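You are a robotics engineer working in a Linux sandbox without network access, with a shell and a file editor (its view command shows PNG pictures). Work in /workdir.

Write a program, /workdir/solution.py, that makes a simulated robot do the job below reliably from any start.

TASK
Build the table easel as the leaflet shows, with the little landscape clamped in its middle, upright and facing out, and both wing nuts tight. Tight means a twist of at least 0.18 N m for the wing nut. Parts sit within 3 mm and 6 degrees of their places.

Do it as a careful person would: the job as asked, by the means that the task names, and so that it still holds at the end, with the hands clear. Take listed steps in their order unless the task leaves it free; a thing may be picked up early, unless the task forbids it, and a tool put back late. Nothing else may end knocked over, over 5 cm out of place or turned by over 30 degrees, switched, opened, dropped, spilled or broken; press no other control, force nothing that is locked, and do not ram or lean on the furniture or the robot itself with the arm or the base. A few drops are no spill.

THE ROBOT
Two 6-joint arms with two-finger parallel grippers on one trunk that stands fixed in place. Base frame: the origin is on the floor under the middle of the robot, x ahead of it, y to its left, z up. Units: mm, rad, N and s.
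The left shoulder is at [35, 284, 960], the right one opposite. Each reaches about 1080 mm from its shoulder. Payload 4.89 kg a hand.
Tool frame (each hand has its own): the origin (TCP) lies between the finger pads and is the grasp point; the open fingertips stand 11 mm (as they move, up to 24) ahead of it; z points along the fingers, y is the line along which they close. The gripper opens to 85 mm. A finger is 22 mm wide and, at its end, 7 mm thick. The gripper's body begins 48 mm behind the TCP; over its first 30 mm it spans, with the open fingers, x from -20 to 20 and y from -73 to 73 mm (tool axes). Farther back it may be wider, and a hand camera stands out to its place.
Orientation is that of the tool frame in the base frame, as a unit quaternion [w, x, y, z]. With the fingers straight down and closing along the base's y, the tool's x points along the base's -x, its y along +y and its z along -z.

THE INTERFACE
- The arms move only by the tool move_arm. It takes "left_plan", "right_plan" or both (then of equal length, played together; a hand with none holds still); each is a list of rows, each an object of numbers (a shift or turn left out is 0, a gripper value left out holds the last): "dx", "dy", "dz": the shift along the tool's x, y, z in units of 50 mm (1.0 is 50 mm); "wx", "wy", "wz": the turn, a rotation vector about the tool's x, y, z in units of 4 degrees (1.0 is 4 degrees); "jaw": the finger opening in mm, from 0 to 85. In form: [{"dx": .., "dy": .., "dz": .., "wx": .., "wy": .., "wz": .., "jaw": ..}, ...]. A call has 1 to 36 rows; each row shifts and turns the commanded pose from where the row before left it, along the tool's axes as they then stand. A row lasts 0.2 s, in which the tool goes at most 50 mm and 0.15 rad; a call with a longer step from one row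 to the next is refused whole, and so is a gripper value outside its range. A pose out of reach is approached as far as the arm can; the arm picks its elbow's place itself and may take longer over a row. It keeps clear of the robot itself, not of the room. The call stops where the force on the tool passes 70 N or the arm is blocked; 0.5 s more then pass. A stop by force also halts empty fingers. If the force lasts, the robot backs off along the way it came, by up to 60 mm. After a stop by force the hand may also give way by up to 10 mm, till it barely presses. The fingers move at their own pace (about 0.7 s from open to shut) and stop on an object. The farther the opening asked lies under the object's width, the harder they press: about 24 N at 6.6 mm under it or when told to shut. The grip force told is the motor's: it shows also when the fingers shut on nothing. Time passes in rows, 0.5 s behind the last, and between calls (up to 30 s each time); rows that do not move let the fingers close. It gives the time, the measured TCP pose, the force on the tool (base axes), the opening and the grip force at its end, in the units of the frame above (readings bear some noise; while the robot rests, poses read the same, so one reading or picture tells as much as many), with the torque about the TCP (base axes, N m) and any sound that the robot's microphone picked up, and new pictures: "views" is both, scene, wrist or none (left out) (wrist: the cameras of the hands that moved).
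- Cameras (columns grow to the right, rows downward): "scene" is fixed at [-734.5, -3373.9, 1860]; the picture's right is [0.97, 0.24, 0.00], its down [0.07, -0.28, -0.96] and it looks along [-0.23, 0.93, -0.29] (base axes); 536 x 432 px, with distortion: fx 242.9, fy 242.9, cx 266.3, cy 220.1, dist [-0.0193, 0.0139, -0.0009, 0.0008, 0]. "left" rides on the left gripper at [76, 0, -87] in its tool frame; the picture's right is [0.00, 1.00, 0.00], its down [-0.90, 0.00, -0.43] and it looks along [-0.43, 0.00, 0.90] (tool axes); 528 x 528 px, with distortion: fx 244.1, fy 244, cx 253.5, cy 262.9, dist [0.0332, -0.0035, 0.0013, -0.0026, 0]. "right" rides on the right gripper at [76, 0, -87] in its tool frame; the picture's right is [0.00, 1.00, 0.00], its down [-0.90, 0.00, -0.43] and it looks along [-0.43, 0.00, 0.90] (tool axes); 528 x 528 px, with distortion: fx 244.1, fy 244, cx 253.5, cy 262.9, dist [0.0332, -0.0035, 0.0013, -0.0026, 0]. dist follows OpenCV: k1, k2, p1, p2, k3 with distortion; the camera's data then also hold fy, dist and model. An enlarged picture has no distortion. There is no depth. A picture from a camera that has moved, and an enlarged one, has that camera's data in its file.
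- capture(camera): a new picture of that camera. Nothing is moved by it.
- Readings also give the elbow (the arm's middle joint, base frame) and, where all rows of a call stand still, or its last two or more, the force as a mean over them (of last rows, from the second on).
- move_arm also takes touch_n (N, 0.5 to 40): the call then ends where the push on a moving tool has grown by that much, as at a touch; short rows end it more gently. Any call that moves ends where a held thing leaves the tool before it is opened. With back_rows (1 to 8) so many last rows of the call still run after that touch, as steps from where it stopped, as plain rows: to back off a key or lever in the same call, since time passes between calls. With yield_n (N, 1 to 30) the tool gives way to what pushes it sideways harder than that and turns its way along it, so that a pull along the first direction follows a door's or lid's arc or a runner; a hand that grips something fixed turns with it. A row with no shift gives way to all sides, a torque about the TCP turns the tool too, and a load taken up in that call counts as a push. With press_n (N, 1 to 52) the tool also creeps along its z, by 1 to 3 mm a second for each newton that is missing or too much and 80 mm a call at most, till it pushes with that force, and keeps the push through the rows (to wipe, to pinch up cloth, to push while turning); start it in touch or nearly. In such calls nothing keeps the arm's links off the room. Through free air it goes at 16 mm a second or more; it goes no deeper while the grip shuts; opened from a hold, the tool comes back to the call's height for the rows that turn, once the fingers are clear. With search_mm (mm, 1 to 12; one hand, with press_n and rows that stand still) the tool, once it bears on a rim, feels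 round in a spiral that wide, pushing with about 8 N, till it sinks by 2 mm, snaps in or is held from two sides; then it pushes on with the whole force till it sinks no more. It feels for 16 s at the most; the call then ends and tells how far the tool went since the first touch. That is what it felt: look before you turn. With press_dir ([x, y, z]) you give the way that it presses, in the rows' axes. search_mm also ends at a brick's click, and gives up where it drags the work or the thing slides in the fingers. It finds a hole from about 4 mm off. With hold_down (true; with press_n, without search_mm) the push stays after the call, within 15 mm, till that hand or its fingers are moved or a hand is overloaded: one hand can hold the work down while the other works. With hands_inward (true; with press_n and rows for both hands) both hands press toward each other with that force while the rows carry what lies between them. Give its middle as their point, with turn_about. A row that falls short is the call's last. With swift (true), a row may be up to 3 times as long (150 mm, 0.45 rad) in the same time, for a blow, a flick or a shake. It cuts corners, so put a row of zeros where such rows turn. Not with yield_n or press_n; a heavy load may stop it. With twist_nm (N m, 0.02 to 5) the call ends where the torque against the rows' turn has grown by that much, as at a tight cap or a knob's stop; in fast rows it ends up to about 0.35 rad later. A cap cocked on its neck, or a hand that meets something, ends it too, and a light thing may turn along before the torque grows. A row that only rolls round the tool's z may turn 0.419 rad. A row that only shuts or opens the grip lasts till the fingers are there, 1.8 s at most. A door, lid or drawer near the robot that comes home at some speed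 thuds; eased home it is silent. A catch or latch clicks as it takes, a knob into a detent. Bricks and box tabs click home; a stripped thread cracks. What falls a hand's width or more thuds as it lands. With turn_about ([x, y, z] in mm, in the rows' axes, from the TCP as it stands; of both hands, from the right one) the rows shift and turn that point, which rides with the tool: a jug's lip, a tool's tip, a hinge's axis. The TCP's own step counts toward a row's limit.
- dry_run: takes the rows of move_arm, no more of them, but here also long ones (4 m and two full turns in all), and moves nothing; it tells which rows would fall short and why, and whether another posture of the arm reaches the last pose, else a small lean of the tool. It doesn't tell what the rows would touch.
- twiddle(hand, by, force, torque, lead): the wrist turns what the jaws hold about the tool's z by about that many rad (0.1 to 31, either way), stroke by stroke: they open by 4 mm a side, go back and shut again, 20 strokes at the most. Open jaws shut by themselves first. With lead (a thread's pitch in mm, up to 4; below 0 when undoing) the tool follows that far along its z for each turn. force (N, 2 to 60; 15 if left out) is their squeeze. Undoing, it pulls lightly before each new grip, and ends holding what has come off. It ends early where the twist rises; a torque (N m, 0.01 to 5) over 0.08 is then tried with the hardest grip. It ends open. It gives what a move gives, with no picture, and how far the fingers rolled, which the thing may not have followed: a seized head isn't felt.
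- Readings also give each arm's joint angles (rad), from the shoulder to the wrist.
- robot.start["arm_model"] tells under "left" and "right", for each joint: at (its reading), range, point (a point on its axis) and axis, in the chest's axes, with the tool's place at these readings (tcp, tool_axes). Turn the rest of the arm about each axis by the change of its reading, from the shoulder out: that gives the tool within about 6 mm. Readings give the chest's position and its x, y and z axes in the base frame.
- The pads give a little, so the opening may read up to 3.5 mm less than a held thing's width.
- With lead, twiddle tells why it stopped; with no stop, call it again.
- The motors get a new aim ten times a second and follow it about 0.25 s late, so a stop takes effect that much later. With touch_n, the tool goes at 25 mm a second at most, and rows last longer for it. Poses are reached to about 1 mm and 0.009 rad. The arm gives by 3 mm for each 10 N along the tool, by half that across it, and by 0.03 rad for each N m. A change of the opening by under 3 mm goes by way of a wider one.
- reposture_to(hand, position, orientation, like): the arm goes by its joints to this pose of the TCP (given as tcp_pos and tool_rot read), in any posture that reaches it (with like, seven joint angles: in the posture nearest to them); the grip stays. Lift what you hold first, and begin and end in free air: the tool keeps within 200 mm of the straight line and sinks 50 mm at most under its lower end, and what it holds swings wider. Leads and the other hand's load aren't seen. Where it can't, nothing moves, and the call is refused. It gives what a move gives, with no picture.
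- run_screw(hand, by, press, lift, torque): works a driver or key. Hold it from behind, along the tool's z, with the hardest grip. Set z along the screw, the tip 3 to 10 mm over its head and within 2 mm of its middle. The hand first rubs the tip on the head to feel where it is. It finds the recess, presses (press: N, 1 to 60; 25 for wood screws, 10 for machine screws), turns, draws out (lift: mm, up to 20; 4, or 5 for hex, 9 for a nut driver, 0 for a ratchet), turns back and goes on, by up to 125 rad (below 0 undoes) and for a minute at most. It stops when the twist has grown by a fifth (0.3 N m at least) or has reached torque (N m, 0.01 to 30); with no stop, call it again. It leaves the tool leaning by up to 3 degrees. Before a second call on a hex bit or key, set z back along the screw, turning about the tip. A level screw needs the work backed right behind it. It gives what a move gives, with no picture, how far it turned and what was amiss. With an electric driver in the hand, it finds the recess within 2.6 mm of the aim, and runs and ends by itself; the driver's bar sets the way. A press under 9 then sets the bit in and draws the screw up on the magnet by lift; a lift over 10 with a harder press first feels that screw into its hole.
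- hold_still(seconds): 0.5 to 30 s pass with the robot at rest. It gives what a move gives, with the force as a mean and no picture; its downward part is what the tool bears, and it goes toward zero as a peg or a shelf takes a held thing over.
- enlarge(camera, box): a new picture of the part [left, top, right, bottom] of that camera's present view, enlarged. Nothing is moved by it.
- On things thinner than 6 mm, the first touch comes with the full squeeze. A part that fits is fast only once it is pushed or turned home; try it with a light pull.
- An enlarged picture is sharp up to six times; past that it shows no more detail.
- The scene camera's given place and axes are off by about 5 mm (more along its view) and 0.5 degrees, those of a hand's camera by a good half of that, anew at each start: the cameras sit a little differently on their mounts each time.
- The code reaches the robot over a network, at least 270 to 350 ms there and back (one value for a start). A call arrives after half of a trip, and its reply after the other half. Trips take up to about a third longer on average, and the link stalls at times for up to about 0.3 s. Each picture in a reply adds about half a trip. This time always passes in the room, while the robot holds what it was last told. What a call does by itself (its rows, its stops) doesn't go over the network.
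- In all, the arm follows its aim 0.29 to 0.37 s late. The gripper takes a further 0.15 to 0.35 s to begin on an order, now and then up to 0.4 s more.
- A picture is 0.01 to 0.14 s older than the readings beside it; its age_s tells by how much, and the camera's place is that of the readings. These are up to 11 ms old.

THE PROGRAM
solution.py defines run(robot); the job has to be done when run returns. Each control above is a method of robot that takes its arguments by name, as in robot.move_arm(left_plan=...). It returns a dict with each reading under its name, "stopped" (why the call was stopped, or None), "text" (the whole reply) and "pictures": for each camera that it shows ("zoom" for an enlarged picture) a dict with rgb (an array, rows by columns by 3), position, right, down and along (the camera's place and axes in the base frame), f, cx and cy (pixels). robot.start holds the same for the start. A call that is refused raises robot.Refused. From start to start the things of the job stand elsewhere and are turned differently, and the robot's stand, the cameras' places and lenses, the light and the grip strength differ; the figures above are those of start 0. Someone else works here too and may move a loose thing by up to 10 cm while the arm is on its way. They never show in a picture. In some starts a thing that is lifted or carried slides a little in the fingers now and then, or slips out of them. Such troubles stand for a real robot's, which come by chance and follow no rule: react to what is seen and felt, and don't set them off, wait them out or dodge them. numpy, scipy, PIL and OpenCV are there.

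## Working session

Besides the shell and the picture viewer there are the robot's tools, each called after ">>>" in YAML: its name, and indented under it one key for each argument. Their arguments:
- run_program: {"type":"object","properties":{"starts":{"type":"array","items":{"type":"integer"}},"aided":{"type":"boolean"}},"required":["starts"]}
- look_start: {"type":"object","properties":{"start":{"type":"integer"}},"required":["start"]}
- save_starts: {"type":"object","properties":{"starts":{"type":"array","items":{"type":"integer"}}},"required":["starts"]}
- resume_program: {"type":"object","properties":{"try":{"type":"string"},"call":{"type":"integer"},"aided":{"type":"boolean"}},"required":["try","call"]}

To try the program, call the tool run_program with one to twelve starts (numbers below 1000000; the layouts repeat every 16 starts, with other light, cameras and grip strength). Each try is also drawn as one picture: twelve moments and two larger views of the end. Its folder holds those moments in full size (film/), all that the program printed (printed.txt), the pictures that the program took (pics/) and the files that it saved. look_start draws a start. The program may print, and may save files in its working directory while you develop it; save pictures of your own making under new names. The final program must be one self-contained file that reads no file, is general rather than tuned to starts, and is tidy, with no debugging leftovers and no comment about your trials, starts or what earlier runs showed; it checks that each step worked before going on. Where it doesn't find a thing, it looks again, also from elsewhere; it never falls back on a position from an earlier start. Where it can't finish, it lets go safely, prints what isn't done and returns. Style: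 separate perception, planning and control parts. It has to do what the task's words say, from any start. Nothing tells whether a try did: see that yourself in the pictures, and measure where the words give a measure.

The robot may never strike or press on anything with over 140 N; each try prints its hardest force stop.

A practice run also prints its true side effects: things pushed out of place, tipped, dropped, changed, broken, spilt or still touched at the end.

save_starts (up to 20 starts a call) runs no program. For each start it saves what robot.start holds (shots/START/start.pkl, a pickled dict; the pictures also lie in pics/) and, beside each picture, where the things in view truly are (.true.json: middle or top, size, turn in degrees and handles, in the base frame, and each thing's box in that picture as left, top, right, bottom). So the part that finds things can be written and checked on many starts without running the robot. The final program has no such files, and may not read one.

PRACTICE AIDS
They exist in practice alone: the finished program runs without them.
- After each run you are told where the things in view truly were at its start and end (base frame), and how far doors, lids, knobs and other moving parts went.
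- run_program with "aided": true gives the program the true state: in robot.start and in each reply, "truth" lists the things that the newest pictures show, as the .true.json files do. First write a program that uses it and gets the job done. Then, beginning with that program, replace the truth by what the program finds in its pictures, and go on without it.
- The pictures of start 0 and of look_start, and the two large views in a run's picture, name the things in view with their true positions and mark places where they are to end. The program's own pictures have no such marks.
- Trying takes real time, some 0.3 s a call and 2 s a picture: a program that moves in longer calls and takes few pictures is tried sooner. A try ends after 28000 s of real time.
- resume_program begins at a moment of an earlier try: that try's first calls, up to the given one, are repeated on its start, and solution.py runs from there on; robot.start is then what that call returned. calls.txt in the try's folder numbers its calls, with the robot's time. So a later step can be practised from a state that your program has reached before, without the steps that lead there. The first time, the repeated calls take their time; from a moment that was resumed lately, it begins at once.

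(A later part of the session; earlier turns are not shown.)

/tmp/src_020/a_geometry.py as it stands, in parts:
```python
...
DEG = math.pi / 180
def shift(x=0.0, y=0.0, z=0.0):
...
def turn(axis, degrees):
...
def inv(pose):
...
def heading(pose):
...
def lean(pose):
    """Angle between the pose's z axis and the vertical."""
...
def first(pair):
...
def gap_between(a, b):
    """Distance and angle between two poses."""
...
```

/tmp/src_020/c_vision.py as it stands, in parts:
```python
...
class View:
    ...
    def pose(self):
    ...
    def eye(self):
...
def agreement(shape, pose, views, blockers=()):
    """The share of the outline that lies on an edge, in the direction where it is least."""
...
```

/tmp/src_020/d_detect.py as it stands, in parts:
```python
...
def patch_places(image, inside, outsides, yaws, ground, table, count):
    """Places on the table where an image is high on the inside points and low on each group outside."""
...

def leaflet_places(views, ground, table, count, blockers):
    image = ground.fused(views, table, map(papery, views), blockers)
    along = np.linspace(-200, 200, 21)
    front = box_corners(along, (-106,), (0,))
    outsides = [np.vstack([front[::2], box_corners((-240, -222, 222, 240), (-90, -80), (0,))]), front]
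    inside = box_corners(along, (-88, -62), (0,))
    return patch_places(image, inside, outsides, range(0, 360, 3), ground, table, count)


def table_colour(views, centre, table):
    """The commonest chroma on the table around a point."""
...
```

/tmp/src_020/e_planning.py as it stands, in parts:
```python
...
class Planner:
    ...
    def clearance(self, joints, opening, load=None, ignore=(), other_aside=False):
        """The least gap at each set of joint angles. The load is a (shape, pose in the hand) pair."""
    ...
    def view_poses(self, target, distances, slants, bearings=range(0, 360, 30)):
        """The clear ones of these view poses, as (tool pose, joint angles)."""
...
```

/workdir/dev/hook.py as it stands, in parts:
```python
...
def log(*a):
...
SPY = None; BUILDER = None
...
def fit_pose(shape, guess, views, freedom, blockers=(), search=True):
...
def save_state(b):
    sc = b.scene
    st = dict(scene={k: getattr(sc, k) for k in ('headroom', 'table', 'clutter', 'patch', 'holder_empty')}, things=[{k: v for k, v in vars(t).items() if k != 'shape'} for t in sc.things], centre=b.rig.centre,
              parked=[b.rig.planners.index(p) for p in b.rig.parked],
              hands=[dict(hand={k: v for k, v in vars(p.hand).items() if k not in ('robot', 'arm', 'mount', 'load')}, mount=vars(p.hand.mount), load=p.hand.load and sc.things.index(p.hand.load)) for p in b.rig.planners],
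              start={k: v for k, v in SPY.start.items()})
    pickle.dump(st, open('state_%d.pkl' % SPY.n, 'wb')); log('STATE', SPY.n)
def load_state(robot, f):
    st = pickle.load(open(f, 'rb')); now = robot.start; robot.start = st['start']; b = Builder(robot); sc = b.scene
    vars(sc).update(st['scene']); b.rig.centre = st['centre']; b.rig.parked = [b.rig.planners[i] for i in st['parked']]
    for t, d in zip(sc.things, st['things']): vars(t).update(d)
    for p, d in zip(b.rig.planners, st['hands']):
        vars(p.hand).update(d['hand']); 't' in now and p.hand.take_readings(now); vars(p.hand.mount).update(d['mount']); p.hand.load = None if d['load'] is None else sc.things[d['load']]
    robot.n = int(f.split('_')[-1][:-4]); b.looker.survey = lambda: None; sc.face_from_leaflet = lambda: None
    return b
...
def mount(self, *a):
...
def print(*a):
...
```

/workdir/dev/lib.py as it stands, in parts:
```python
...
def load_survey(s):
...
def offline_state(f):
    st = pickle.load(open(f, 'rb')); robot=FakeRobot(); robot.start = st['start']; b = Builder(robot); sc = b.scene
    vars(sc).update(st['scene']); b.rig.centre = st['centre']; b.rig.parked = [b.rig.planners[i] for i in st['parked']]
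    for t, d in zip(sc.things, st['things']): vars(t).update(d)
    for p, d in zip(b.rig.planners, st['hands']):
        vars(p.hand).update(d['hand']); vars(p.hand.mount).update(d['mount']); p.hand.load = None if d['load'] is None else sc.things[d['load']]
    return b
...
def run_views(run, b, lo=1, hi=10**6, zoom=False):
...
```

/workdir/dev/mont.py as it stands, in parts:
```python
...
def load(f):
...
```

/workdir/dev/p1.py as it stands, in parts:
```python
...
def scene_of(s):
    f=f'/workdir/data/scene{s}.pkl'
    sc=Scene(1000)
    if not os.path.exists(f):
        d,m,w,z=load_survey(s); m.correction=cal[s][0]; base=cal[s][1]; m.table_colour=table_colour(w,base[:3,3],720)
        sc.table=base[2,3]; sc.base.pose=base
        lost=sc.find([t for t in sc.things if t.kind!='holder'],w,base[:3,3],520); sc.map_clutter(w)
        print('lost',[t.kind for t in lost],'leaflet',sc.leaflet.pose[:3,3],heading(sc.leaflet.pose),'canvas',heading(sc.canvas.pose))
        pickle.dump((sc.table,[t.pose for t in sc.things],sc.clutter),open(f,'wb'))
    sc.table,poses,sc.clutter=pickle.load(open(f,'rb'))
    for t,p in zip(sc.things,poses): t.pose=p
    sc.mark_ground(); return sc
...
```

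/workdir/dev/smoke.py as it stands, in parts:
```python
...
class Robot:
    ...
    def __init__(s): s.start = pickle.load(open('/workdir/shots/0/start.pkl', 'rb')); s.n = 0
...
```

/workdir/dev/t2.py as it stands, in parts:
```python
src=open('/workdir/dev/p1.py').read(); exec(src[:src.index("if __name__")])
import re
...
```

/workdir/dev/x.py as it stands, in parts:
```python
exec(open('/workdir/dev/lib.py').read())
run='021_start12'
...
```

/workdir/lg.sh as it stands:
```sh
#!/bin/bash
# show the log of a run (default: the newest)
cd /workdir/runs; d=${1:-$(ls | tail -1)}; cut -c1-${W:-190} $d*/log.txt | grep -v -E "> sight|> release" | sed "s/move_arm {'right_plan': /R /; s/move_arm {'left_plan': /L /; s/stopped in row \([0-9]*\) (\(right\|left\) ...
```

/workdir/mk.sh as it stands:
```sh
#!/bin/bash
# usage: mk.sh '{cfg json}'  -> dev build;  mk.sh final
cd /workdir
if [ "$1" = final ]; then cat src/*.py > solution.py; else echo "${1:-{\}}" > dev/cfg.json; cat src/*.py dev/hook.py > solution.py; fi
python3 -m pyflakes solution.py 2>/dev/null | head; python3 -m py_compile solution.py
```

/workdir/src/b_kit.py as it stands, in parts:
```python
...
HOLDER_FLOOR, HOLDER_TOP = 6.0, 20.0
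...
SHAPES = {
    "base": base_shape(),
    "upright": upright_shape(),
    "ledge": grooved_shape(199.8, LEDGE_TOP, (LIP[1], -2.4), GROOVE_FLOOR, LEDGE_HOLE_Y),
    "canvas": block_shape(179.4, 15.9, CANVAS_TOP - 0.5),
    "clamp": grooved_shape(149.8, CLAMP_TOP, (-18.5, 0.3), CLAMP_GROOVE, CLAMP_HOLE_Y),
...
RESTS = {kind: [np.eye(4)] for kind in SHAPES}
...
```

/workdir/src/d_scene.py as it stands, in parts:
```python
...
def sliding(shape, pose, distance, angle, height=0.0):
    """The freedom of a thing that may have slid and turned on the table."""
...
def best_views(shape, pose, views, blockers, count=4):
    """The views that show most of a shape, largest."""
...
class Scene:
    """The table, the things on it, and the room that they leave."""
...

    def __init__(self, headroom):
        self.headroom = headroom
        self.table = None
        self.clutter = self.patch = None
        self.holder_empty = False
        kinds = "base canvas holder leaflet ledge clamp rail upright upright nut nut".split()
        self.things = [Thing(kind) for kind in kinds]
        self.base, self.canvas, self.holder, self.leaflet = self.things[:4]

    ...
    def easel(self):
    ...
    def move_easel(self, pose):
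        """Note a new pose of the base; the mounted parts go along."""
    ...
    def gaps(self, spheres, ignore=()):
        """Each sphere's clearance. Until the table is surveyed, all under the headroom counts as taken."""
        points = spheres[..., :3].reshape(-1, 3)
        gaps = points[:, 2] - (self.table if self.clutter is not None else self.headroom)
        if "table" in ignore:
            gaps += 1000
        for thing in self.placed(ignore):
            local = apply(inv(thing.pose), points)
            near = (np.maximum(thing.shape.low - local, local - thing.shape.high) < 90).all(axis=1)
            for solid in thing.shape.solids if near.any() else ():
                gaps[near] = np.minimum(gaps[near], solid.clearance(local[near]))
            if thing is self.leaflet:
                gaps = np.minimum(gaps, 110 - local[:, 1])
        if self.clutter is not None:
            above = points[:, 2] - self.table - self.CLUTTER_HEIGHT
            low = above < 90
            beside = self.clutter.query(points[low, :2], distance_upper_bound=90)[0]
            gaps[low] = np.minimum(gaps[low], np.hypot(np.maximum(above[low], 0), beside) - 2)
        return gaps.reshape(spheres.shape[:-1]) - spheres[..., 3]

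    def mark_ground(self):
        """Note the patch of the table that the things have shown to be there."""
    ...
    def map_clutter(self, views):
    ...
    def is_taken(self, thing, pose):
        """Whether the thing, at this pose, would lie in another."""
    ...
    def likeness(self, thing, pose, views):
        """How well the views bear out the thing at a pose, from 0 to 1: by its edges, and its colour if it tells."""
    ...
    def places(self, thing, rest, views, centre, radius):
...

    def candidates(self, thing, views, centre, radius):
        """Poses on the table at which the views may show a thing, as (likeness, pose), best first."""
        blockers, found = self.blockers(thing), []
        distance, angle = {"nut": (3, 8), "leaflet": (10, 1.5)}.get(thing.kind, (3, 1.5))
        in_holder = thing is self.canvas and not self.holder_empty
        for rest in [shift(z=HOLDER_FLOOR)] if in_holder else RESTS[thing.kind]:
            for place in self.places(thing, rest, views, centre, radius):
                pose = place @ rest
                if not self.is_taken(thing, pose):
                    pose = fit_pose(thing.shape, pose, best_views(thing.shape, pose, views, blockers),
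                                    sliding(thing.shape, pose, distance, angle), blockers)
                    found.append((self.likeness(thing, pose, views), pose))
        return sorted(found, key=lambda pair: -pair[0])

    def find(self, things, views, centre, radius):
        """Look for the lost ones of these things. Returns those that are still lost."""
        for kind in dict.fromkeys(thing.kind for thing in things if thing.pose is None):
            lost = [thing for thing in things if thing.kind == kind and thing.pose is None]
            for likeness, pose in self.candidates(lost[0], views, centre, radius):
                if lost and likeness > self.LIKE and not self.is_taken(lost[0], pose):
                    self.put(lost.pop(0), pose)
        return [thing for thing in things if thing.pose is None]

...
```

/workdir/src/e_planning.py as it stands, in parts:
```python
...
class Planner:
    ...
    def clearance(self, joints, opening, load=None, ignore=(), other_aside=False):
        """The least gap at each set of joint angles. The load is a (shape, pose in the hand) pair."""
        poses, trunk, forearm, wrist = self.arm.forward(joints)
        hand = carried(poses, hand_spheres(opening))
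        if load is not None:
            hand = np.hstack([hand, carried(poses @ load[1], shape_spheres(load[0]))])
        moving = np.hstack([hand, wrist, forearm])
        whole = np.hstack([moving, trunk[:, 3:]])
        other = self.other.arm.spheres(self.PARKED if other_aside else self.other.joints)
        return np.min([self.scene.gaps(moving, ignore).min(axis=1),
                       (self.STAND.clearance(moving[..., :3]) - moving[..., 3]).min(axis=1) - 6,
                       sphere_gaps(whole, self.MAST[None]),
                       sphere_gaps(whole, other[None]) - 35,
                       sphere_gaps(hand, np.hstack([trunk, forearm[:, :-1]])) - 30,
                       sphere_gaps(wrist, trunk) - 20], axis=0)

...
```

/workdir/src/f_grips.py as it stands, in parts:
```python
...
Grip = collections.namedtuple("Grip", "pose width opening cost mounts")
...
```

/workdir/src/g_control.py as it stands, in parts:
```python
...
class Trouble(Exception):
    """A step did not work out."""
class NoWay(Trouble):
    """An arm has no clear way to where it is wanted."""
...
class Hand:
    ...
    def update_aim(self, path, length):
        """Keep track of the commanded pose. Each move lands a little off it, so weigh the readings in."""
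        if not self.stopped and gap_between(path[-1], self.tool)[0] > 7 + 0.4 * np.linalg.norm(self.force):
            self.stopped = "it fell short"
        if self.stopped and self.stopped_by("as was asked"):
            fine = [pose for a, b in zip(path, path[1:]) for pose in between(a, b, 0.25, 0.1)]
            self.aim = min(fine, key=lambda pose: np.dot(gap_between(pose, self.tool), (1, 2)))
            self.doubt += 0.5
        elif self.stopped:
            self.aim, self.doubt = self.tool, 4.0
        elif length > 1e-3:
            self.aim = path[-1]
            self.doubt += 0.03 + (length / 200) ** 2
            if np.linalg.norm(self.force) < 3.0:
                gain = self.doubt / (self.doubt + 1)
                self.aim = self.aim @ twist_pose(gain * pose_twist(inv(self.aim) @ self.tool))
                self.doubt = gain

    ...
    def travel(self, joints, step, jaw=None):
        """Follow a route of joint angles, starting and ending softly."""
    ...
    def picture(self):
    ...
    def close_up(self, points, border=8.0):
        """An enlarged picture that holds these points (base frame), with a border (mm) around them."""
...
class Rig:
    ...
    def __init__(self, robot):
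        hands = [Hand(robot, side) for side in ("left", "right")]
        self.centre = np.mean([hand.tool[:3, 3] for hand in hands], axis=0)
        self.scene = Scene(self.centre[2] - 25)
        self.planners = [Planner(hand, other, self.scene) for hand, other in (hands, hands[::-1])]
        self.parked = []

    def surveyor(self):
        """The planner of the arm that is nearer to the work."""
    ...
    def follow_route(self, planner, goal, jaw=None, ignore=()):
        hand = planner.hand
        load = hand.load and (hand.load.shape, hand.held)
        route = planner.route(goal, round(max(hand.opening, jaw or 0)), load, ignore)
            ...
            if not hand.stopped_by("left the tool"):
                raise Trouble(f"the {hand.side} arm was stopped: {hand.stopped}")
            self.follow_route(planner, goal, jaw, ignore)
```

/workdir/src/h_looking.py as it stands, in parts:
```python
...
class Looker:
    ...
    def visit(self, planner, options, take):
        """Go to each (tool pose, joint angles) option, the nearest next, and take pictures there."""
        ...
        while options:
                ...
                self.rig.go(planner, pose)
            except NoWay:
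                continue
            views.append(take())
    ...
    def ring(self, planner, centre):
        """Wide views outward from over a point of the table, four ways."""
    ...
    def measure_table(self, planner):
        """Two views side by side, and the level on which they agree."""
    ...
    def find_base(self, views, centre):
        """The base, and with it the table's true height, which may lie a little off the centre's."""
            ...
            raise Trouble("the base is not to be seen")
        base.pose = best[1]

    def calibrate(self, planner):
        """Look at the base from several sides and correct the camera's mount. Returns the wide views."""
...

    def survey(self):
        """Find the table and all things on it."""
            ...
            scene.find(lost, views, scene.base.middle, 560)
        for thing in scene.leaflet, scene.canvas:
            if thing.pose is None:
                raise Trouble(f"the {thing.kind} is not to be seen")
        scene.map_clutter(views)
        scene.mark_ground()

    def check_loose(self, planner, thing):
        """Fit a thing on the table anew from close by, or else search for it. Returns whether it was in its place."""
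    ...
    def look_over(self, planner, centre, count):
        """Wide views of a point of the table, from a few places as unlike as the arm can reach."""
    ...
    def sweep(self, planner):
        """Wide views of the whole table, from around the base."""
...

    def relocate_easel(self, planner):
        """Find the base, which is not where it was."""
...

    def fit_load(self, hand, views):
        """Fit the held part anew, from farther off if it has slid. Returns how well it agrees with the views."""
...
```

```bash
cd /workdir && python3 - <<'E'
import re
p='src/h_looking.py'; s=open(p).read()
old=s[s.index('    def survey(self):'):s.index('    def check_loose')]
new='''    def find_leaflet(self, planner, views):
        """The leaflet, which also tells where the wall is. Returns the further views that this took."""
        scene, more = self.scene, []
        planner.hand.mount.table_colour = table_colour(views, scene.base.middle, scene.table)
        if scene.find([scene.leaflet], views, scene.base.middle, 460):
            more = self.ring(planner, scene.base.middle)
            if scene.find([scene.leaflet], views + more, scene.base.middle, 460):
                raise Trouble("the leaflet is not to be seen")
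        return more

    def survey(self):
        """Find the table and all things on it."""
        scene, planner = self.scene, self.rig.surveyor()
        views, level = self.measure_table(planner)
        centre = np.r_[self.rig.centre[:2], level]
        scene.headroom = level + SHAPES["leaflet"].high[2] + 10
        views += self.ring(planner, centre)
        self.find_base(views, centre)
        views += self.find_leaflet(planner, views)
        views += self.calibrate(planner)
        scene.table = scene.base.pose[2, 3]
        scene.leaflet.pose = scene.fit_resting(scene.leaflet, scene.leaflet.pose, views)
        lost = scene.find([thing for thing in scene.things if thing is not scene.holder], views, centre, 560)
        if lost:
            views += self.sweep(planner)
            scene.find(lost, views, scene.base.middle, 560)
        if scene.canvas.pose is None:
            raise Trouble("the canvas is not to be seen")
        scene.map_clutter(views)
        scene.mark_ground()

'''
s=s.replace(old,new); open(p,'w').write(s)
p='src/d_scene.py'; s=open(p).read()
old=s[s.index('    def candidates(self'):s.index('    def find(self')]
new='''    def fit_resting(self, thing, guess, views):
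        """The pose near a guess at which the views show a thing that rests on the table."""
        distance, angle = {"nut": (3, 8), "leaflet": (10, 1.5)}.get(thing.kind, (3, 1.5))
        blockers = self.blockers(thing)
        return fit_pose(thing.shape, guess, best_views(thing.shape, guess, views, blockers),
                        sliding(thing.shape, guess, distance, angle), blockers)

    def candidates(self, thing, views, centre, radius):
        """Poses on the table at which the views may show a thing, as (likeness, pose), best first."""
        in_holder = thing is self.canvas and not self.holder_empty
        rests = [shift(z=HOLDER_FLOOR)] if in_holder else RESTS[thing.kind]
        guesses = [place @ rest for rest in rests for place in self.places(thing, rest, views, centre, radius)]
        poses = [self.fit_resting(thing, guess, views) for guess in guesses if not self.is_taken(thing, guess)]
        return sorted(((self.likeness(thing, pose, views), pose) for pose in poses), key=first, reverse=True)

'''
s=s.replace(old,new); open(p,'w').write(s)
p='dev/hook.py'; s=open(p).read()
s=s.replace("hand={k: v for k, v in vars(p.hand).items() if k not in ('robot', 'arm', 'mount', 'load')}","hand={k: (v and tuple(v) if k == 'hold' else v) for k, v in vars(p.hand).items() if k not in ('robot', 'arm', 'mount', 'load')}")
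s=s.replace("vars(p.hand).update(d['hand']); 't' in now","vars(p.hand).update(d['hand']); p.hand.hold = p.hand.hold and Grip(*p.hand.hold); 't' in now")
s=s.replace("    pickle.dump(st, open('state_%d.pkl' % SPY.n, 'wb')); log('STATE', SPY.n)","    try: pickle.dump(st, open('state_%d.pkl' % SPY.n, 'wb')); log('STATE', SPY.n)\n    except Exception as e: log('NOSTATE', e)")
open(p,'w').write(s)
p='dev/lib.py'; s=open(p).read()
s=s.replace("vars(p.hand).update(d['hand']); vars","vars(p.hand).update(d['hand']); p.hand.hold = p.hand.hold and Grip(*p.hand.hold); vars")
open(p,'w').write(s)
E
cat > dev/d5.py <<'E'
exec(open('/workdir/dev/lib.py').read())
import os
for run in sys.argv[1:]:
    st=sorted(glob.glob(f'/workdir/runs/{run}/state_*.pkl'),key=lambda f:int(f.split('_')[-1][:-4]))
    s=int(run.split('start')[1])
    try: b=offline_state(st[0])
    except Exception as e: print(run,'nostate',e); continue
    sc=b.scene; true_leaf=sc.leaflet.pose; base=sc.base.pose
    fs=sorted(glob.glob(f'/workdir/runs/{run}/pics/*.png'))
    firstzoom=min(int(f.split('/')[-1][:3]) for f in fs if 'zoom' in f)
    views=run_views(run,b,1,firstzoom-2)
    for t in sc.things: t.pose=None; t.seat=None
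    m=views[0].mount; m.correction=np.eye(4)
    centre=np.r_[b.rig.centre[:2],724]
    t0=time.time(); b.looker.find_base(views,centre)
    m.table_colour=table_colour(views,sc.base.middle,sc.table)
    c=sc.candidates(sc.leaflet,views,sc.base.middle,460)
    print(run,len(views),'table',sc.table,[round(x[0],2) for x in c],c[0][1][:3,3],round(heading(c[0][1]),1),None if true_leaf is None else (true_leaf[:3,3],round(heading(true_leaf),1)),round(time.time()-t0),flush=True)
E
export OMP_NUM_THREADS=1; (python3 dev/d5.py 023_start14 023_start15 023_start2 023_start12 022_start14 022_start15 > /tmp/a.txt 2>&1 &  python3 dev/d5.py 021_start1 021_start5 021_start8 020_start0 020_start11 017_start4 >/tmp/b.txt 2>&1; wait); cat /tmp/a.txt /tmp/b.txt
```

```text
023_start14 5 table 704.0 [np.float64(1.0), np.float64(0.47), np.float64(0.44), np.float64(0.0)] [ 732.85 -514.14  704.  ] -86.7 None 22
023_start15 6 table 718.0 [np.float64(1.0), np.float64(0.51), np.float64(0.0), np.float64(0.0)] [ 781.61 -499.43  718.  ] -92.5 (array([ 770.97, -495.46,  720.07]), -92.1) 13
023_start2 5 table 690.0 [np.float64(0.04), np.float64(0.0), np.float64(0.0), np.float64(0.0)] [  33.69 -112.41  690.  ] -90.0 (array([ 732.27, -429.47,  720.29]), -98.0) 38
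023_start12 6 table 718.0 [np.float64(1.0), np.float64(0.95), np.float64(0.9), np.float64(0.0)] [919.75 225.71 718.  ] -46.6 (array([918.94, 221.92, 720.2 ]), -46.8) 12
022_start14 nostate list index out of range
022_start15 nostate list index out of range
021_start1 nostate __main__.Grip() argument after * must be an iterable, not float
021_start5 nostate __main__.Grip() argument after * must be an iterable, not float
021_start8 nostate __main__.Grip() argument after * must be an iterable, not float
020_start0 6 table 718.0 [np.float64(1.0), np.float64(0.81), np.float64(0.43), np.float64(0.0)] [894.74 232.57 718.  ] -46.8 (array([890.73, 228.53, 720.38]), -47.0) 12
020_start11 6 table 718.0 [np.float64(0.93), np.float64(0.27), np.float64(0.0), np.float64(0.0)] [ 765.05 -542.05  718.  ] -90.8 (array([ 765.05, -542.26,  719.66]), -90.7) 12
017_start4 6 table 718.0 [np.float64(1.0), np.float64(0.59), np.float64(0.0), np.float64(0.0)] [877.53 290.44 718.  ] -44.7 (array([869.4 , 288.22, 719.34]), -45.1) 13
```

```bash
cd /workdir && python3 - <<'E'
p='src/h_looking.py'; s=open(p).read()
s=s.replace("        base.pose = best[1]\n","        base.pose = best[1]\n        scene.table = base.pose[2, 3]\n")
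open(p,'w').write(s)
p='dev/lib.py'; s=open(p).read()
s=s.replace("p.hand.hold = p.hand.hold and Grip(*p.hand.hold);","p.hand.hold = Grip(*p.hand.hold) if isinstance(p.hand.hold,tuple) else None;")
open(p,'w').write(s)
p='dev/d5.py'; s=open(p).read()
s=s.replace("[round(x[0],2) for x in c]","'base',sc.base.pose[:3,3]-base[:3,3],'like %.2f'%sc.likeness(sc.base,sc.base.pose,views),np.array([x[0] for x in c])").replace("sc.table,","round(sc.table),")
open(p,'w').write(s)
E
export OMP_NUM_THREADS=1; (python3 dev/d5.py 023_start14 023_start2 020_start8 > /tmp/a.txt 2>&1 &  python3 dev/d5.py 021_start1 021_start5 021_start8 017_start2 >/tmp/b.txt 2>&1; wait); cat /tmp/a.txt /tmp/b.txt
```

```text
023_start14 5 table 713 base [-0.06 -0.47  0.47] like 0.71 [0.94 0.38 0.35 0.  ] [ 728.32 -513.51  712.83] -86.8 None 25
023_start2 5 table 704 base [  8.72   6.25 -16.31] like 0.58 [0.03 0.   0.   0.  ] [  37.33 -120.75  703.98] -90.0 (array([ 732.27, -429.47,  720.29]), -98.0) 40
020_start8 6 table 725 base [-0.17 -1.46  4.71] like 0.66 [0.76 0.   0.   0.  ] [ 772.69 -477.47  724.53] -77.8 (array([ 774.8 , -480.37,  719.83]), -77.8) 11
021_start1 6 table 728 base [-2.5   9.44  7.17] like 0.62 [0.85 0.79 0.56 0.  ] [548.99 434.13 727.98] 44.8 (array([899.15, 239.8 , 720.22]), -39.2) 13
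021_start5 6 table 723 base [ 3.29 -6.94  2.67] like 0.90 [1.   0.52 0.   0.  ] [916.15 262.03 723.29] -46.8 (array([915.97, 262.17, 720.18]), -46.6) 13
021_start8 6 table 724 base [  6.65 -15.51   3.61] like 0.65 [0.75 0.08 0.   0.  ] [ 772.91 -477.04  723.95] -77.8 (array([ 774.77, -479.15,  719.74]), -77.7) 13
017_start2 5 table 732 base [-2.58 -4.28 12.32] like 0.59 [0.74 0.   0.   0.  ] [ 728.95 -436.41  732.32] -97.7 (array([ 730.8 , -429.54,  720.  ]), -97.8) 35
```

```bash
cd /workdir && python3 - <<'E'
p='src/h_looking.py'; s=open(p).read()
s=s[:s.index('    def find_leaflet')]+s[s.index('    def survey(self):'):]
s=s.replace("        views += self.find_leaflet(planner, views)\n","")
s=s.replace("        scene.leaflet.pose = scene.fit_resting(scene.leaflet, scene.leaflet.pose, views)\n","")
s=s.replace('''        if scene.canvas.pose is None:
            raise Trouble("the canvas is not to be seen")
''','''        for thing in scene.leaflet, scene.canvas:
            if thing.pose is None:
                raise Trouble(f"the {thing.kind} is not to be seen")
''')
s=s.replace("        scene.table = base.pose[2, 3]\n","")
open(p,'w').write(s)

p='src/d_scene.py'; s=open(p).read()
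s=s.replace('''    def __init__(self, headroom):
        self.headroom = headroom
''','''    def __init__(self, headroom, legroom):
        self.headroom = headroom    # the height under which all counts as taken until the table is surveyed
        self.legroom = legroom      # and how far an arm may reach until the leaflet has shown where the wall is
''')
s=s.replace('''"""Each sphere's clearance. Until the table is surveyed, all under the headroom counts as taken."""''','''"""Each sphere's clearance."""''')
s=s.replace("legroom","elbowroom").replace("self.elbowroom = elbowroom      #","self.elbowroom = elbowroom  #").replace("self.headroom = headroom    #","self.headroom = headroom    #")
open(p,'w').write(s)

p='src/g_control.py'; s=open(p).read()
s=s.replace("        self.scene = Scene(self.centre[2] - 25)\n","        nearest = min(np.linalg.norm((self.centre - hand.arm.foot)[:2]) for hand in hands)\n        self.scene = Scene(self.centre[2] - 25, nearest + 330)\n")
open(p,'w').write(s)

p='src/e_planning.py'; s=open(p).read()
s=s.replace('''        return np.min([self.scene.gaps(moving, ignore).min(axis=1),
''','''        reach = (np.linalg.norm(moving[..., :2] - self.arm.foot[:2], axis=2) + moving[..., 3]).max(axis=1)
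        return np.min([self.scene.gaps(moving, ignore).min(axis=1),
                       (self.scene.elbowroom if self.scene.leaflet.pose is None else math.inf) - reach,
''')
open(p,'w').write(s)

p='src/d_detect.py'; s=open(p).read()
s=s.replace('''def leaflet_places(views, ground, table, count, blockers):
''','''def leaflet_places(views, ground, table, count, blockers):
    """Places where paper begins along a line that has the robot before it."""
''')
s=s.replace('''    return patch_places(image, inside, outsides, range(0, 360, 3), ground, table, count)''','''    x, y = ground.xy.mean(axis=(0, 1))
    return patch_places(image, inside, outsides, math.atan2(y, x) / DEG + np.arange(-180, 0, 3), ground, table, count)''')
open(p,'w').write(s)
for p in ('dev/p1.py',):
    s=open(p).read(); s=s.replace("Scene(1000)","Scene(1000,1000)"); open(p,'w').write(s)
E
grep -n "Scene(" dev/*.py | head; cat dev/smoke.py | head -40; sed -i 's/sc.candidates(sc.leaflet,views,sc.base.middle,460)/sc.candidates(sc.leaflet,views,b.rig.centre,560)/; s/t0=time.time(); b.looker.find_base(views,centre)/t0=time.time(); sc.base.pose=base; sc.table=720/' dev/d5.py; export OMP_NUM_THREADS=1;  python3 dev/d5.py 021_start1 023_start2 020_start8 023_start12
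```

```text
dev/d4.py:7:    m.table_colour=table_colour(w,base[:3,3],720); sc=Scene(1000); sc.table=base[2,3]; sc.base.pose=base; t0=time.time(); print(s,end=' ')
dev/p1.py:7:    sc=Scene(1000,1000)
dev/t2.py:4:sc=Scene(0); L,R=rig(2,sc); L.hand.joints=lq
# kinematic stub: catches plain errors in the first calls
import pickle, runpy, os, numpy as np
from scipy.spatial.transform import Rotation as R
os.makedirs('/tmp/smoke', exist_ok=True); os.chdir('/tmp/smoke')
class Robot:
    class Refused(Exception): pass
    def __init__(s): s.start = pickle.load(open('/workdir/shots/0/start.pkl', 'rb')); s.n = 0
    def __getattr__(s, name):
        def f(**k):
            s.n += 1
            if s.n > 3: raise s.Refused('stub')
            return dict(s.start, stopped=None, text='')
        return f
runpy.run_path('/workdir/solution.py')['run'](Robot())
021_start1 6 table 720 base [0. 0. 0.] like 0.40 [0.91 0.   0.   0.  ] [903.96 239.93 720.  ] -38.9 (array([899.15, 239.8 , 720.22]), -39.2) 2
023_start2 5 table 720 base [0. 0. 0.] like 0.34 [1.   0.26 0.1  0.06] [ 737.16 -435.34  720.  ] -97.9 (array([ 732.27, -429.47,  720.29]), -98.0) 2
020_start8 6 table 720 base [0. 0. 0.] like 0.25 [1.   0.84 0.25 0.22] [ 781.45 -477.59  720.  ] -77.6 (array([ 774.8 , -480.37,  719.83]), -77.8) 2
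023_start12 6 table 720 base [0. 0. 0.] like 0.70 [1. 0. 0. 0.] [919.03 224.5  720.  ] -46.7 (array([918.94, 221.92, 720.2 ]), -46.8) 2
```

```bash
cd /workdir && cat > dev/d6.py <<'E'
exec(open('/workdir/dev/lib.py').read())
rng=np.random.default_rng(1)
for s in map(int,sys.argv[1:]):
    d,m,w,z=load_survey(s); cal=pickle.load(open('/workdir/data/cal.pkl','rb'))[s]
    sh=SHAPES['base']; z=z[-5:]
    for dz,dxy in ((-16,10),(16,10),(-24,16),(24,16),(0,20)):
        a=rng.uniform(0,6.28); g=shift(dxy*np.cos(a),dxy*np.sin(a),dz)@cal[1]@turn('z',rng.normal()*1.5); m.correction=np.eye(4)
        out=[]
        p=g
        for k in range(2):
            p=calibrate(m,sh,p,z,sliding(sh,p,5,2,5)); out+=[(p-cal[1])[:3,3].round(1),round(agreement(sh,p,z),2)]
        print(s,dz,dxy,*out,flush=True)
E
export OMP_NUM_THREADS=1; (python3 dev/d6.py 2 8 > /tmp/a.txt 2>&1 &  python3 dev/d6.py 1 11 >/tmp/b.txt 2>&1; wait); cat /tmp/a.txt /tmp/b.txt
```

```text
2 -16 10 [-0.  0. -0.] 0.93 [-0.  0. -0.] 0.93
2 16 10 [0.2 0.3 0.7] 0.88 [-0.  0. -0.] 0.93
2 -24 16 [ -5.3  12.5 -10.5] 0.22 [-0.   7.1 -6.2] 0.25
2 24 16 [ 6.2 -5.9  7.4] 0.32 [ 0.  0. -0.] 0.93
2 0 20 [-6.6  1.3  9.6] 0.39 [-0.  0. -0.] 0.93
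8 -16 10 [-0.  -0.1  0. ] 0.97 [-0.  0.  0.] 0.97
8 16 10 [-0.9  2.5  4.5] 0.54 [-0.  0.  0.] 0.97
8 -24 16 [  0.9   4.9 -16.2] 0.37 [-0.  0. -0.] 0.97
8 24 16 [ 8.6 10.6  9.2] 0.28 [ 6.  10.6 11. ] 0.28
8 0 20 [ 0.  13.  12.3] 0.2 [-1.   2.9  5.1] 0.53
1 -16 10 [-0.  0. -0.] 0.95 [-0.  0. -0.] 0.95
1 16 10 [-0.  0. -0.] 0.95 [-0.  0. -0.] 0.95
1 -24 16 [ -1.3   4.1 -11.1] 0.41 [-0.  0. -0.] 0.95
1 24 16 [  8.6 -11.9   6.3] 0.26 [ 1.  -1.2 -2.2] 0.54
1 0 20 [-5.1  0.7  5.5] 0.35 [-0.  0. -0.] 0.95
11 -16 10 [-0. -0. -0.] 0.89 [-0. -0. -0.] 0.89
11 16 10 [ 0. -0. -0.] 0.89 [-0. -0. -0.] 0.89
11 -24 16 [ -1.3   3.5 -11.2] 0.37 [ 0.  0. -0.] 0.89
11 24 16 [4.7 7.7 5.1] 0.26 [-0. -0. -0.] 0.89
11 0 20 [-0.8 25.6 -0.4] 0.46 [-0.8 25.6 -0.3] 0.46
```

```bash
cd /workdir && cat > dev/d6.py <<'E'
exec(open('/workdir/dev/lib.py').read())
rng=np.random.default_rng(1)
for s in map(int,sys.argv[1:]):
    d,m,w,z=load_survey(s); cal=pickle.load(open('/workdir/data/cal.pkl','rb'))[s]
    sh=SHAPES['base']; z=z[-5:]; w=w[-5:]
    for dz,dxy in ((-24,16),(24,16),(0,20),(30,25),(-30,25)):
        a=rng.uniform(0,6.28); g=shift(dxy*np.cos(a),dxy*np.sin(a),dz)@cal[1]@turn('z',rng.normal()*1.5); m.correction=np.eye(4)
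        p=fit_pose(sh,g,w,sliding(sh,g,10,2,12)); out=[(p-cal[1])[:3,3].round(1)]
        for k in range(2):
            p=calibrate(m,sh,p,z,sliding(sh,p,5,2,5)); out+=[(p-cal[1])[:3,3].round(1),round(agreement(sh,p,z),2)]
        print(s,dz,dxy,*out,flush=True)
E
export OMP_NUM_THREADS=1; (python3 dev/d6.py 2 8 3 > /tmp/a.txt 2>&1 &  python3 dev/d6.py 1 11 5 >/tmp/b.txt 2>&1; wait); cat /tmp/a.txt /tmp/b.txt
```

```text
2 -24 16 [ 0.5 -0.5 -4.8] [-0.  0. -0.] 0.93 [-0.  0. -0.] 0.93
2 24 16 [-0.  -0.4 -4.4] [-0.  0. -0.] 0.93 [-0.  0. -0.] 0.93
2 0 20 [ 0.5 -0.6 -4.8] [-0.  0. -0.] 0.93 [-0.  0. -0.] 0.93
2 30 25 [  0.6 -26.1  -4.1] [  0.6 -25.5   0.1] 0.48 [  0.6 -25.5   0.1] 0.48
2 -30 25 [ 0.6 -0.5 -4.9] [-0.  0. -0.] 0.93 [-0.  0. -0.] 0.93
8 -24 16 [-0.6  2.1  0.7] [-0.  0.  0.] 0.97 [-0.  0.  0.] 0.97
8 24 16 [-0.8  1.4  0.3] [-0.  0.  0.] 0.97 [-0.  0.  0.] 0.97
8 0 20 [-0.7  1.6  0.4] [-0.  0.  0.] 0.97 [-0.  0.  0.] 0.97
8 30 25 [-0.2  2.5  1.1] [-0.  0.  0.] 0.97 [-0.  0.  0.] 0.97
8 -30 25 [ 0.9  0.7 -0.3] [-0.  0.  0.] 0.97 [-0.  0.  0.] 0.97
3 -24 16 [-0.4  0.4 -4.9] [ 0. -0.  0.] 0.93 [ 0. -0.  0.] 0.93
3 24 16 [-0.4  0.4 -4.8] [ 0. -0.  0.] 0.93 [ 0. -0.  0.] 0.93
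3 0 20 [-0.4  0.4 -4.9] [ 0. -0.  0.] 0.93 [ 0. -0.  0.] 0.93
3 30 25 [-0.4  0.4 -4.8] [ 0. -0.  0.] 0.93 [ 0. -0.  0.] 0.93
3 -30 25 [-0.4  0.4 -4.9] [ 0. -0.  0.] 0.93 [ 0. -0.  0.] 0.93
1 -24 16 [-1.  -1.1 -2.2] [-0.  0. -0.] 0.95 [-0.  0. -0.] 0.95
1 24 16 [-1.3 -1.6 -3.1] [-0.  0. -0.] 0.95 [-0.  0. -0.] 0.95
1 0 20 [-1.4 -1.9 -3.3] [-0.  0. -0.] 0.95 [-0.  0. -0.] 0.95
1 30 25 [ 4.1  1.4 -3.9] [ 0.  0. -0.] 0.95 [-0.  0. -0.] 0.95
1 -30 25 [-0.8 -2.8 -4.4] [-0.  0. -0.] 0.95 [-0.  0. -0.] 0.95
11 -24 16 [ 0.3  0.2 -3.1] [-0. -0. -0.] 0.89 [-0. -0. -0.] 0.89
11 24 16 [ 0.3  0.2 -3.1] [-0. -0. -0.] 0.89 [-0. -0. -0.] 0.89
11 0 20 [ 0.3  0.2 -3.1] [-0. -0. -0.] 0.89 [-0. -0. -0.] 0.89
11 30 25 [ 0.4  0.3 -3.1] [-0. -0. -0.] 0.89 [-0. -0. -0.] 0.89
11 -30 25 [-0.3 26.1 -3.4] [-0.8 25.6 -0.4] 0.46 [-0.8 25.6 -0.3] 0.46
5 -24 16 [-1.  -0.7 -0.4] [ 0.  -0.   0.1] 0.98 [ 0.  -0.   0.1] 0.98
5 24 16 [-1.  -0.7 -0.3] [ 0.  -0.   0.1] 0.98 [ 0.  -0.   0.1] 0.98
5 0 20 [-0.8 -0.4 -0.3] [ 0.  -0.   0.1] 0.98 [ 0.  -0.   0.1] 0.98
5 30 25 [-1.2 -0.9 -0.4] [ 0.  -0.   0.1] 0.98 [ 0.  -0.   0.1] 0.98
5 -30 25 [-1.1 -0.9 -0.5] [ 0.  -0.   0.1] 0.98 [ 0.  -0.   0.1] 0.98
```

```bash
cd /workdir && python3 - <<'E'
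p='src/h_looking.py'; s=open(p).read()
old=s[s.index('    def calibrate(self, planner):'):s.index('    def survey(self):')]
new='''    def look_around_base(self, planner):
        """Wide and close views of the base from five places, as unlike as the arm can reach."""
        hand, base = planner.hand, self.scene.base
        options = planner.view_poses(base.middle, (400, 480, 560), (10, 35, 52))

        def novelty(option):
            pose = option[0]
            return min(gap_between(pose, other)[1] + 1.5 * lean(inv(pose) @ other) for other, _ in chosen) \\
                - 0.05 * np.linalg.norm(pose[:3, 3] - base.middle)

        chosen = sorted(options, key=lambda option: planner.travel(option[1]))[:1]
        while len(chosen) < min(5, len(options)):
            chosen.append(max(options, key=novelty))
        views = self.visit(planner, chosen, lambda: (hand.picture(), hand.close_up(base.corners, 20)))
        if len(views) < 2:
            raise Trouble(f"the {hand.side} hand cannot see the base")
        return zip(*views)

    def calibrate(self, planner):
        """Look at the base from several sides and correct the camera's mount. Returns the wide views."""
        scene, base, mount = self.scene, self.scene.base, planner.hand.mount
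        for _ in range(3):
            wide, close = self.look_around_base(planner)
            blockers = scene.blockers(base)
            pose = fit_pose(base.shape, base.pose, wide, sliding(base.shape, base.pose, 10, 2, 12), blockers)
            pose = calibrate(mount, base.shape, pose, close, sliding(base.shape, pose, 5, 2, 5), blockers)
            if agreement(base.shape, pose, close, blockers) > 0.6:
                scene.move_easel(pose)
                mount.table_colour = table_colour(wide, pose[:3, 3], pose[2, 3])
                planner.hand.calibrated = True
                return list(wide)
            mount.correction = np.eye(4)
            self.find_easel(wide)
        raise Trouble(f"the {planner.hand.side} hand's views of the base do not agree")

'''
s=s.replace(old,new)
old=s[s.index('    def relocate_easel'):s.index('    def fit_load')]
new='''    def find_easel(self, views):
        """Find the base, which is not where it was."""
        scene, parts = self.scene, self.scene.easel()
        poses = [part.pose for part in parts]
        for part in parts:
            part.pose = None
        found = scene.candidates(scene.base, views, poses[0][:3, 3], 240)
        for part, pose in zip(parts, poses):
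            part.pose = pose
        if not found or found[0][0] < 0.4:
            raise Trouble("the base is lost")
        scene.move_easel(max((found[0][1], found[0][1] @ turn("z", 180)), key=lambda pose: pose[:3, 0] @ poses[0][:3, 0]))

    def relocate_easel(self, planner):
        self.find_easel(self.look_over(planner, self.scene.base.middle, 3))

'''
s=s.replace(old,new)
s=s.replace("            except NoWay:\n                continue","            except NoWay as trouble:\n                print(trouble)\n                continue")
s=s.replace("        base.pose = best[1]\n","        base.pose = best[1]\n        scene.table = base.pose[2, 3]\n")
open(p,'w').write(s)
p='src/g_control.py'; s=open(p).read()
s=s.replace('''raise Trouble(f"the {hand.side} arm was stopped: {hand.stopped}")''','''raise NoWay(f"the {hand.side} arm was {hand.stopped}")''')
s=s.replace('self.stopped = "it fell short"','self.stopped = "short of its aim"')
open(p,'w').write(s)
E
./mk.sh '{"keep":1}' && python3 dev/smoke.py
```

```text
the left arm was short of its aim
the left arm was short of its aim
Not mounted: upright, upright, ledge, canvas, clamp, rail, nut, nut
calls 2 cpu 1 real 0
```

>>> run_program:
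  starts: [2,14,15,12]
  aided: true

```text
start 2: the program ran to its end; ended at 976 s after 341 calls; force stops 0; side effects: none; picture: runs/024_start2/film.png
truly, at the start (base frame, mm): easel base middle [497.0, -467.0, 741.0], turned -89.0 degrees; easel upright middle [374.0, -327.0, 727.0], turned -89.0 degrees; easel upright middle [409.0, -229.0, 727.0], turned -85.0 degrees; dark easel ledge middle [338.0, -489.0, 735.0], turned -96.0 degrees; little landscape middle [541.0, -680.0, 791.0], turned -86.0 degrees; pale easel clamp middle [424.0, -675.0, 732.0], turned -90.0 degrees; head rail middle [304.0, -670.0, 727.0], turned 158.0 degrees; wing nut middle [294.0, -754.0, 729.0], turned 170.0 degrees; wing nut middle [471.0, -790.0, 729.0], turned -48.0 degrees; fibre washer middle [289.0, -938.0, 739.0], turned -90.0 degrees; orange oil study middle [386.0, -928.0, 776.0], turned -90.0 degrees; brass thumb nut middle [289.0, -886.0, 735.0], turned -90.0 degrees; fibre washer middle [289.0, -988.0, 739.0], turned -90.0 degrees; brass thumb nut middle [289.0, -833.0, 735.0], turned -90.0 degrees; fittings board middle [289.0, -913.0, 728.0], turned -90.0 degrees; green oil study middle [422.0, -928.0, 776.0], turned -90.0 degrees
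truly, at the end (base frame, mm): easel base middle [497.0, -466.0, 741.0], turned -89.0 degrees; easel upright middle [498.0, -521.0, 859.0], turned 91.0 degrees; easel upright middle [496.0, -412.0, 859.0], turned -89.0 degrees; dark easel ledge middle [489.0, -466.0, 797.0], turned -89.0 degrees; little landscape middle [477.0, -468.0, 863.0], turned -89.0 degrees; pale easel clamp middle [486.0, -466.0, 933.0], turned -89.0 degrees; head rail middle [498.0, -467.0, 978.0], turned -89.0 degrees; wing nut middle [496.0, -412.0, 994.0], turned -89.0 degrees; wing nut middle [498.0, -521.0, 994.0], turned 89.0 degrees
the base is lost
the base is lost
the clamp slipped out of the fingers
The easel is built.
calls 341 cpu 191 real 1397

start 14: the program ran to its end; ended at 919 s after 304 calls; force stops 0; side effects: none; picture: runs/024_start14/film.png
truly, at the start (base frame, mm): easel base middle [425.0, -508.0, 741.0], turned 104.0 degrees; easel upright middle [370.0, -347.0, 727.0], turned -90.0 degrees; easel upright middle [315.0, -295.0, 727.0], turned -91.0 degrees; dark easel ledge middle [262.0, -606.0, 735.0], turned -90.0 degrees; little landscape middle [484.0, -735.0, 791.0], turned -90.0 degrees; pale easel clamp middle [365.0, -787.0, 732.0], turned -116.0 degrees; head rail middle [548.0, -734.0, 727.0], turned 98.0 degrees; wing nut middle [188.0, -663.0, 729.0], turned 102.0 degrees; wing nut middle [183.0, -767.0, 729.0], turned -65.0 degrees; brass thumb nut middle [239.0, -936.0, 735.0], turned -90.0 degrees; orange oil study middle [336.0, -978.0, 776.0], turned -90.0 degrees; brass thumb nut middle [239.0, -883.0, 735.0], turned -90.0 degrees; fibre washer middle [239.0, -988.0, 739.0], turned -90.0 degrees; fittings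 board middle [239.0, -963.0, 728.0], turned -90.0 degrees; green oil study middle [372.0, -978.0, 776.0], turned -90.0 degrees; fibre washer middle [239.0, -1038.0, 739.0], turned -90.0 degrees
truly, at the end (base frame, mm): easel base middle [422.0, -510.0, 741.0], turned 102.0 degrees; easel upright middle [411.0, -456.0, 859.0], turned 103.0 degrees; easel upright middle [434.0, -563.0, 859.0], turned 102.0 degrees; dark easel ledge middle [414.0, -511.0, 797.0], turned -78.0 degrees; little landscape middle [403.0, -514.0, 863.0], turned -78.0 degrees; pale easel clamp middle [413.0, -512.0, 933.0], turned -78.0 degrees; head rail middle [423.0, -510.0, 978.0], turned -77.0 degrees; wing nut middle [435.0, -562.0, 994.0], turned -147.0 degrees; wing nut middle [411.0, -456.0, 994.0], turned -81.0 degrees
the upright slipped out of the fingers
The easel is built.
calls 304 cpu 176 real 1314

start 15: the program ran to its end; ended at 923 s after 335 calls; force stops 0; side effects: none; picture: runs/024_start15/film.png
truly, at the start (base frame, mm): easel base middle [476.0, -500.0, 741.0], turned -90.0 degrees; easel upright middle [415.0, -353.0, 727.0], turned -88.0 degrees; easel upright middle [402.0, -277.0, 727.0], turned -87.0 degrees; dark easel ledge middle [283.0, -529.0, 735.0], turned -69.0 degrees; little landscape middle [568.0, -762.0, 791.0], turned -81.0 degrees; pale easel clamp middle [457.0, -715.0, 732.0], turned -116.0 degrees; head rail middle [237.0, -752.0, 727.0], turned 79.0 degrees; wing nut middle [335.0, -742.0, 729.0], turned -59.0 degrees; wing nut middle [426.0, -839.0, 729.0], turned -103.0 degrees; brass thumb nut middle [289.0, -936.0, 735.0], turned -90.0 degrees; brass thumb nut middle [289.0, -883.0, 735.0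], turned -90.0 degrees; fibre washer middle [289.0, -988.0, 739.0], turned -90.0 degrees; orange oil study middle [386.0, -978.0, 776.0], turned -90.0 degrees; fittings board middle [289.0, -963.0, 728.0], turned -90.0 degrees; fibre washer middle [289.0, -1038.0, 739.0], turned -90.0 degrees; green oil study middle [422.0, -978.0, 776.0], turned -90.0 degrees
truly, at the end (base frame, mm): easel base middle [471.0, -496.0, 741.0], turned -92.0 degrees; easel upright middle [473.0, -441.0, 859.0], turned 88.0 degrees; easel upright middle [468.0, -551.0, 859.0], turned 87.0 degrees; dark easel ledge middle [462.0, -496.0, 797.0], turned -92.0 degrees; little landscape middle [450.0, -494.0, 863.0], turned -92.0 degrees; pale easel clamp middle [460.0, -495.0, 933.0], turned -92.0 degrees; head rail middle [471.0, -497.0, 978.0], turned -92.0 degrees; wing nut middle [472.0, -441.0, 994.0], turned 84.0 degrees; wing nut middle [468.0, -551.0, 994.0], turned -39.0 degrees
the ledge slipped out of the fingers
the nut slipped out of the fingers
The easel is built.
calls 335 cpu 150 real 1277

start 12: the program ran to its end; ended at 1120 s after 403 calls; force stops 0; side effects: none; picture: runs/024_start12/film.png
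truly, at the start (base frame, mm): easel base middle [687.0, 57.0, 741.0], turned -41.0 degrees; easel upright middle [544.0, 123.0, 727.0], turned -44.0 degrees; easel upright middle [553.0, 218.0, 727.0], turned -46.0 degrees; dark easel ledge middle [589.0, -88.0, 735.0], turned -40.0 degrees; little landscape middle [955.0, -35.0, 791.0], turned -48.0 degrees; pale easel clamp middle [867.0, -150.0, 732.0], turned -48.0 degrees; head rail middle [762.0, -221.0, 727.0], turned -42.0 degrees; wing nut middle [734.0, -307.0, 729.0], turned -133.0 degrees; wing nut middle [845.0, -39.0, 729.0], turned -38.0 degrees; leaflet middle [914.0, 223.0, 853.0], turned -47.0 degrees; brass thumb nut middle [829.0, -349.0, 735.0], turned -45.0 degrees; brass thumb nut middle [866.0, -387.0, 735.0], turned -45.0 degrees; fittings board middle [885.0, -406.0, 728.0], turned -45.0 degrees; fibre washer middle [903.0, -424.0, 739.0], turned -45.0 degrees
truly, at the end (base frame, mm): easel base middle [689.0, 63.0, 741.0], turned -43.0 degrees; easel upright middle [649.0, 100.0, 859.0], turned -43.0 degrees; easel upright middle [728.0, 25.0, 859.0], turned -43.0 degrees; dark easel ledge middle [683.0, 56.0, 797.0], turned -43.0 degrees; little landscape middle [674.0, 49.0, 863.0], turned -43.0 degrees; pale easel clamp middle [681.0, 54.0, 933.0], turned -43.0 degrees; head rail middle [688.0, 62.0, 978.0], turned 136.0 degrees; wing nut middle [728.0, 25.0, 994.0], turned 138.0 degrees; wing nut middle [649.0, 99.0, 994.0], turned 70.0 degrees
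the nut does not go in
The easel is built.
calls 403 cpu 170 real 1655
```

```bash
cd /workdir && for s in 2 14 15 12; do echo "== $s"; W=200 ./lg.sh 024_start$s/ | grep -E "PRINT|OFF|TWIST [0-9]|next_carry"; done
```

```text
== 2
== 14
== 15
== 12cut: '024_start2/*/log.txt': No such file or directory
cut: '024_start14/*/log.txt': No such file or directory
cut: '024_start15/*/log.txt': No such file or directory
cut: '024_start12/*/log.txt': No such file or directory
```

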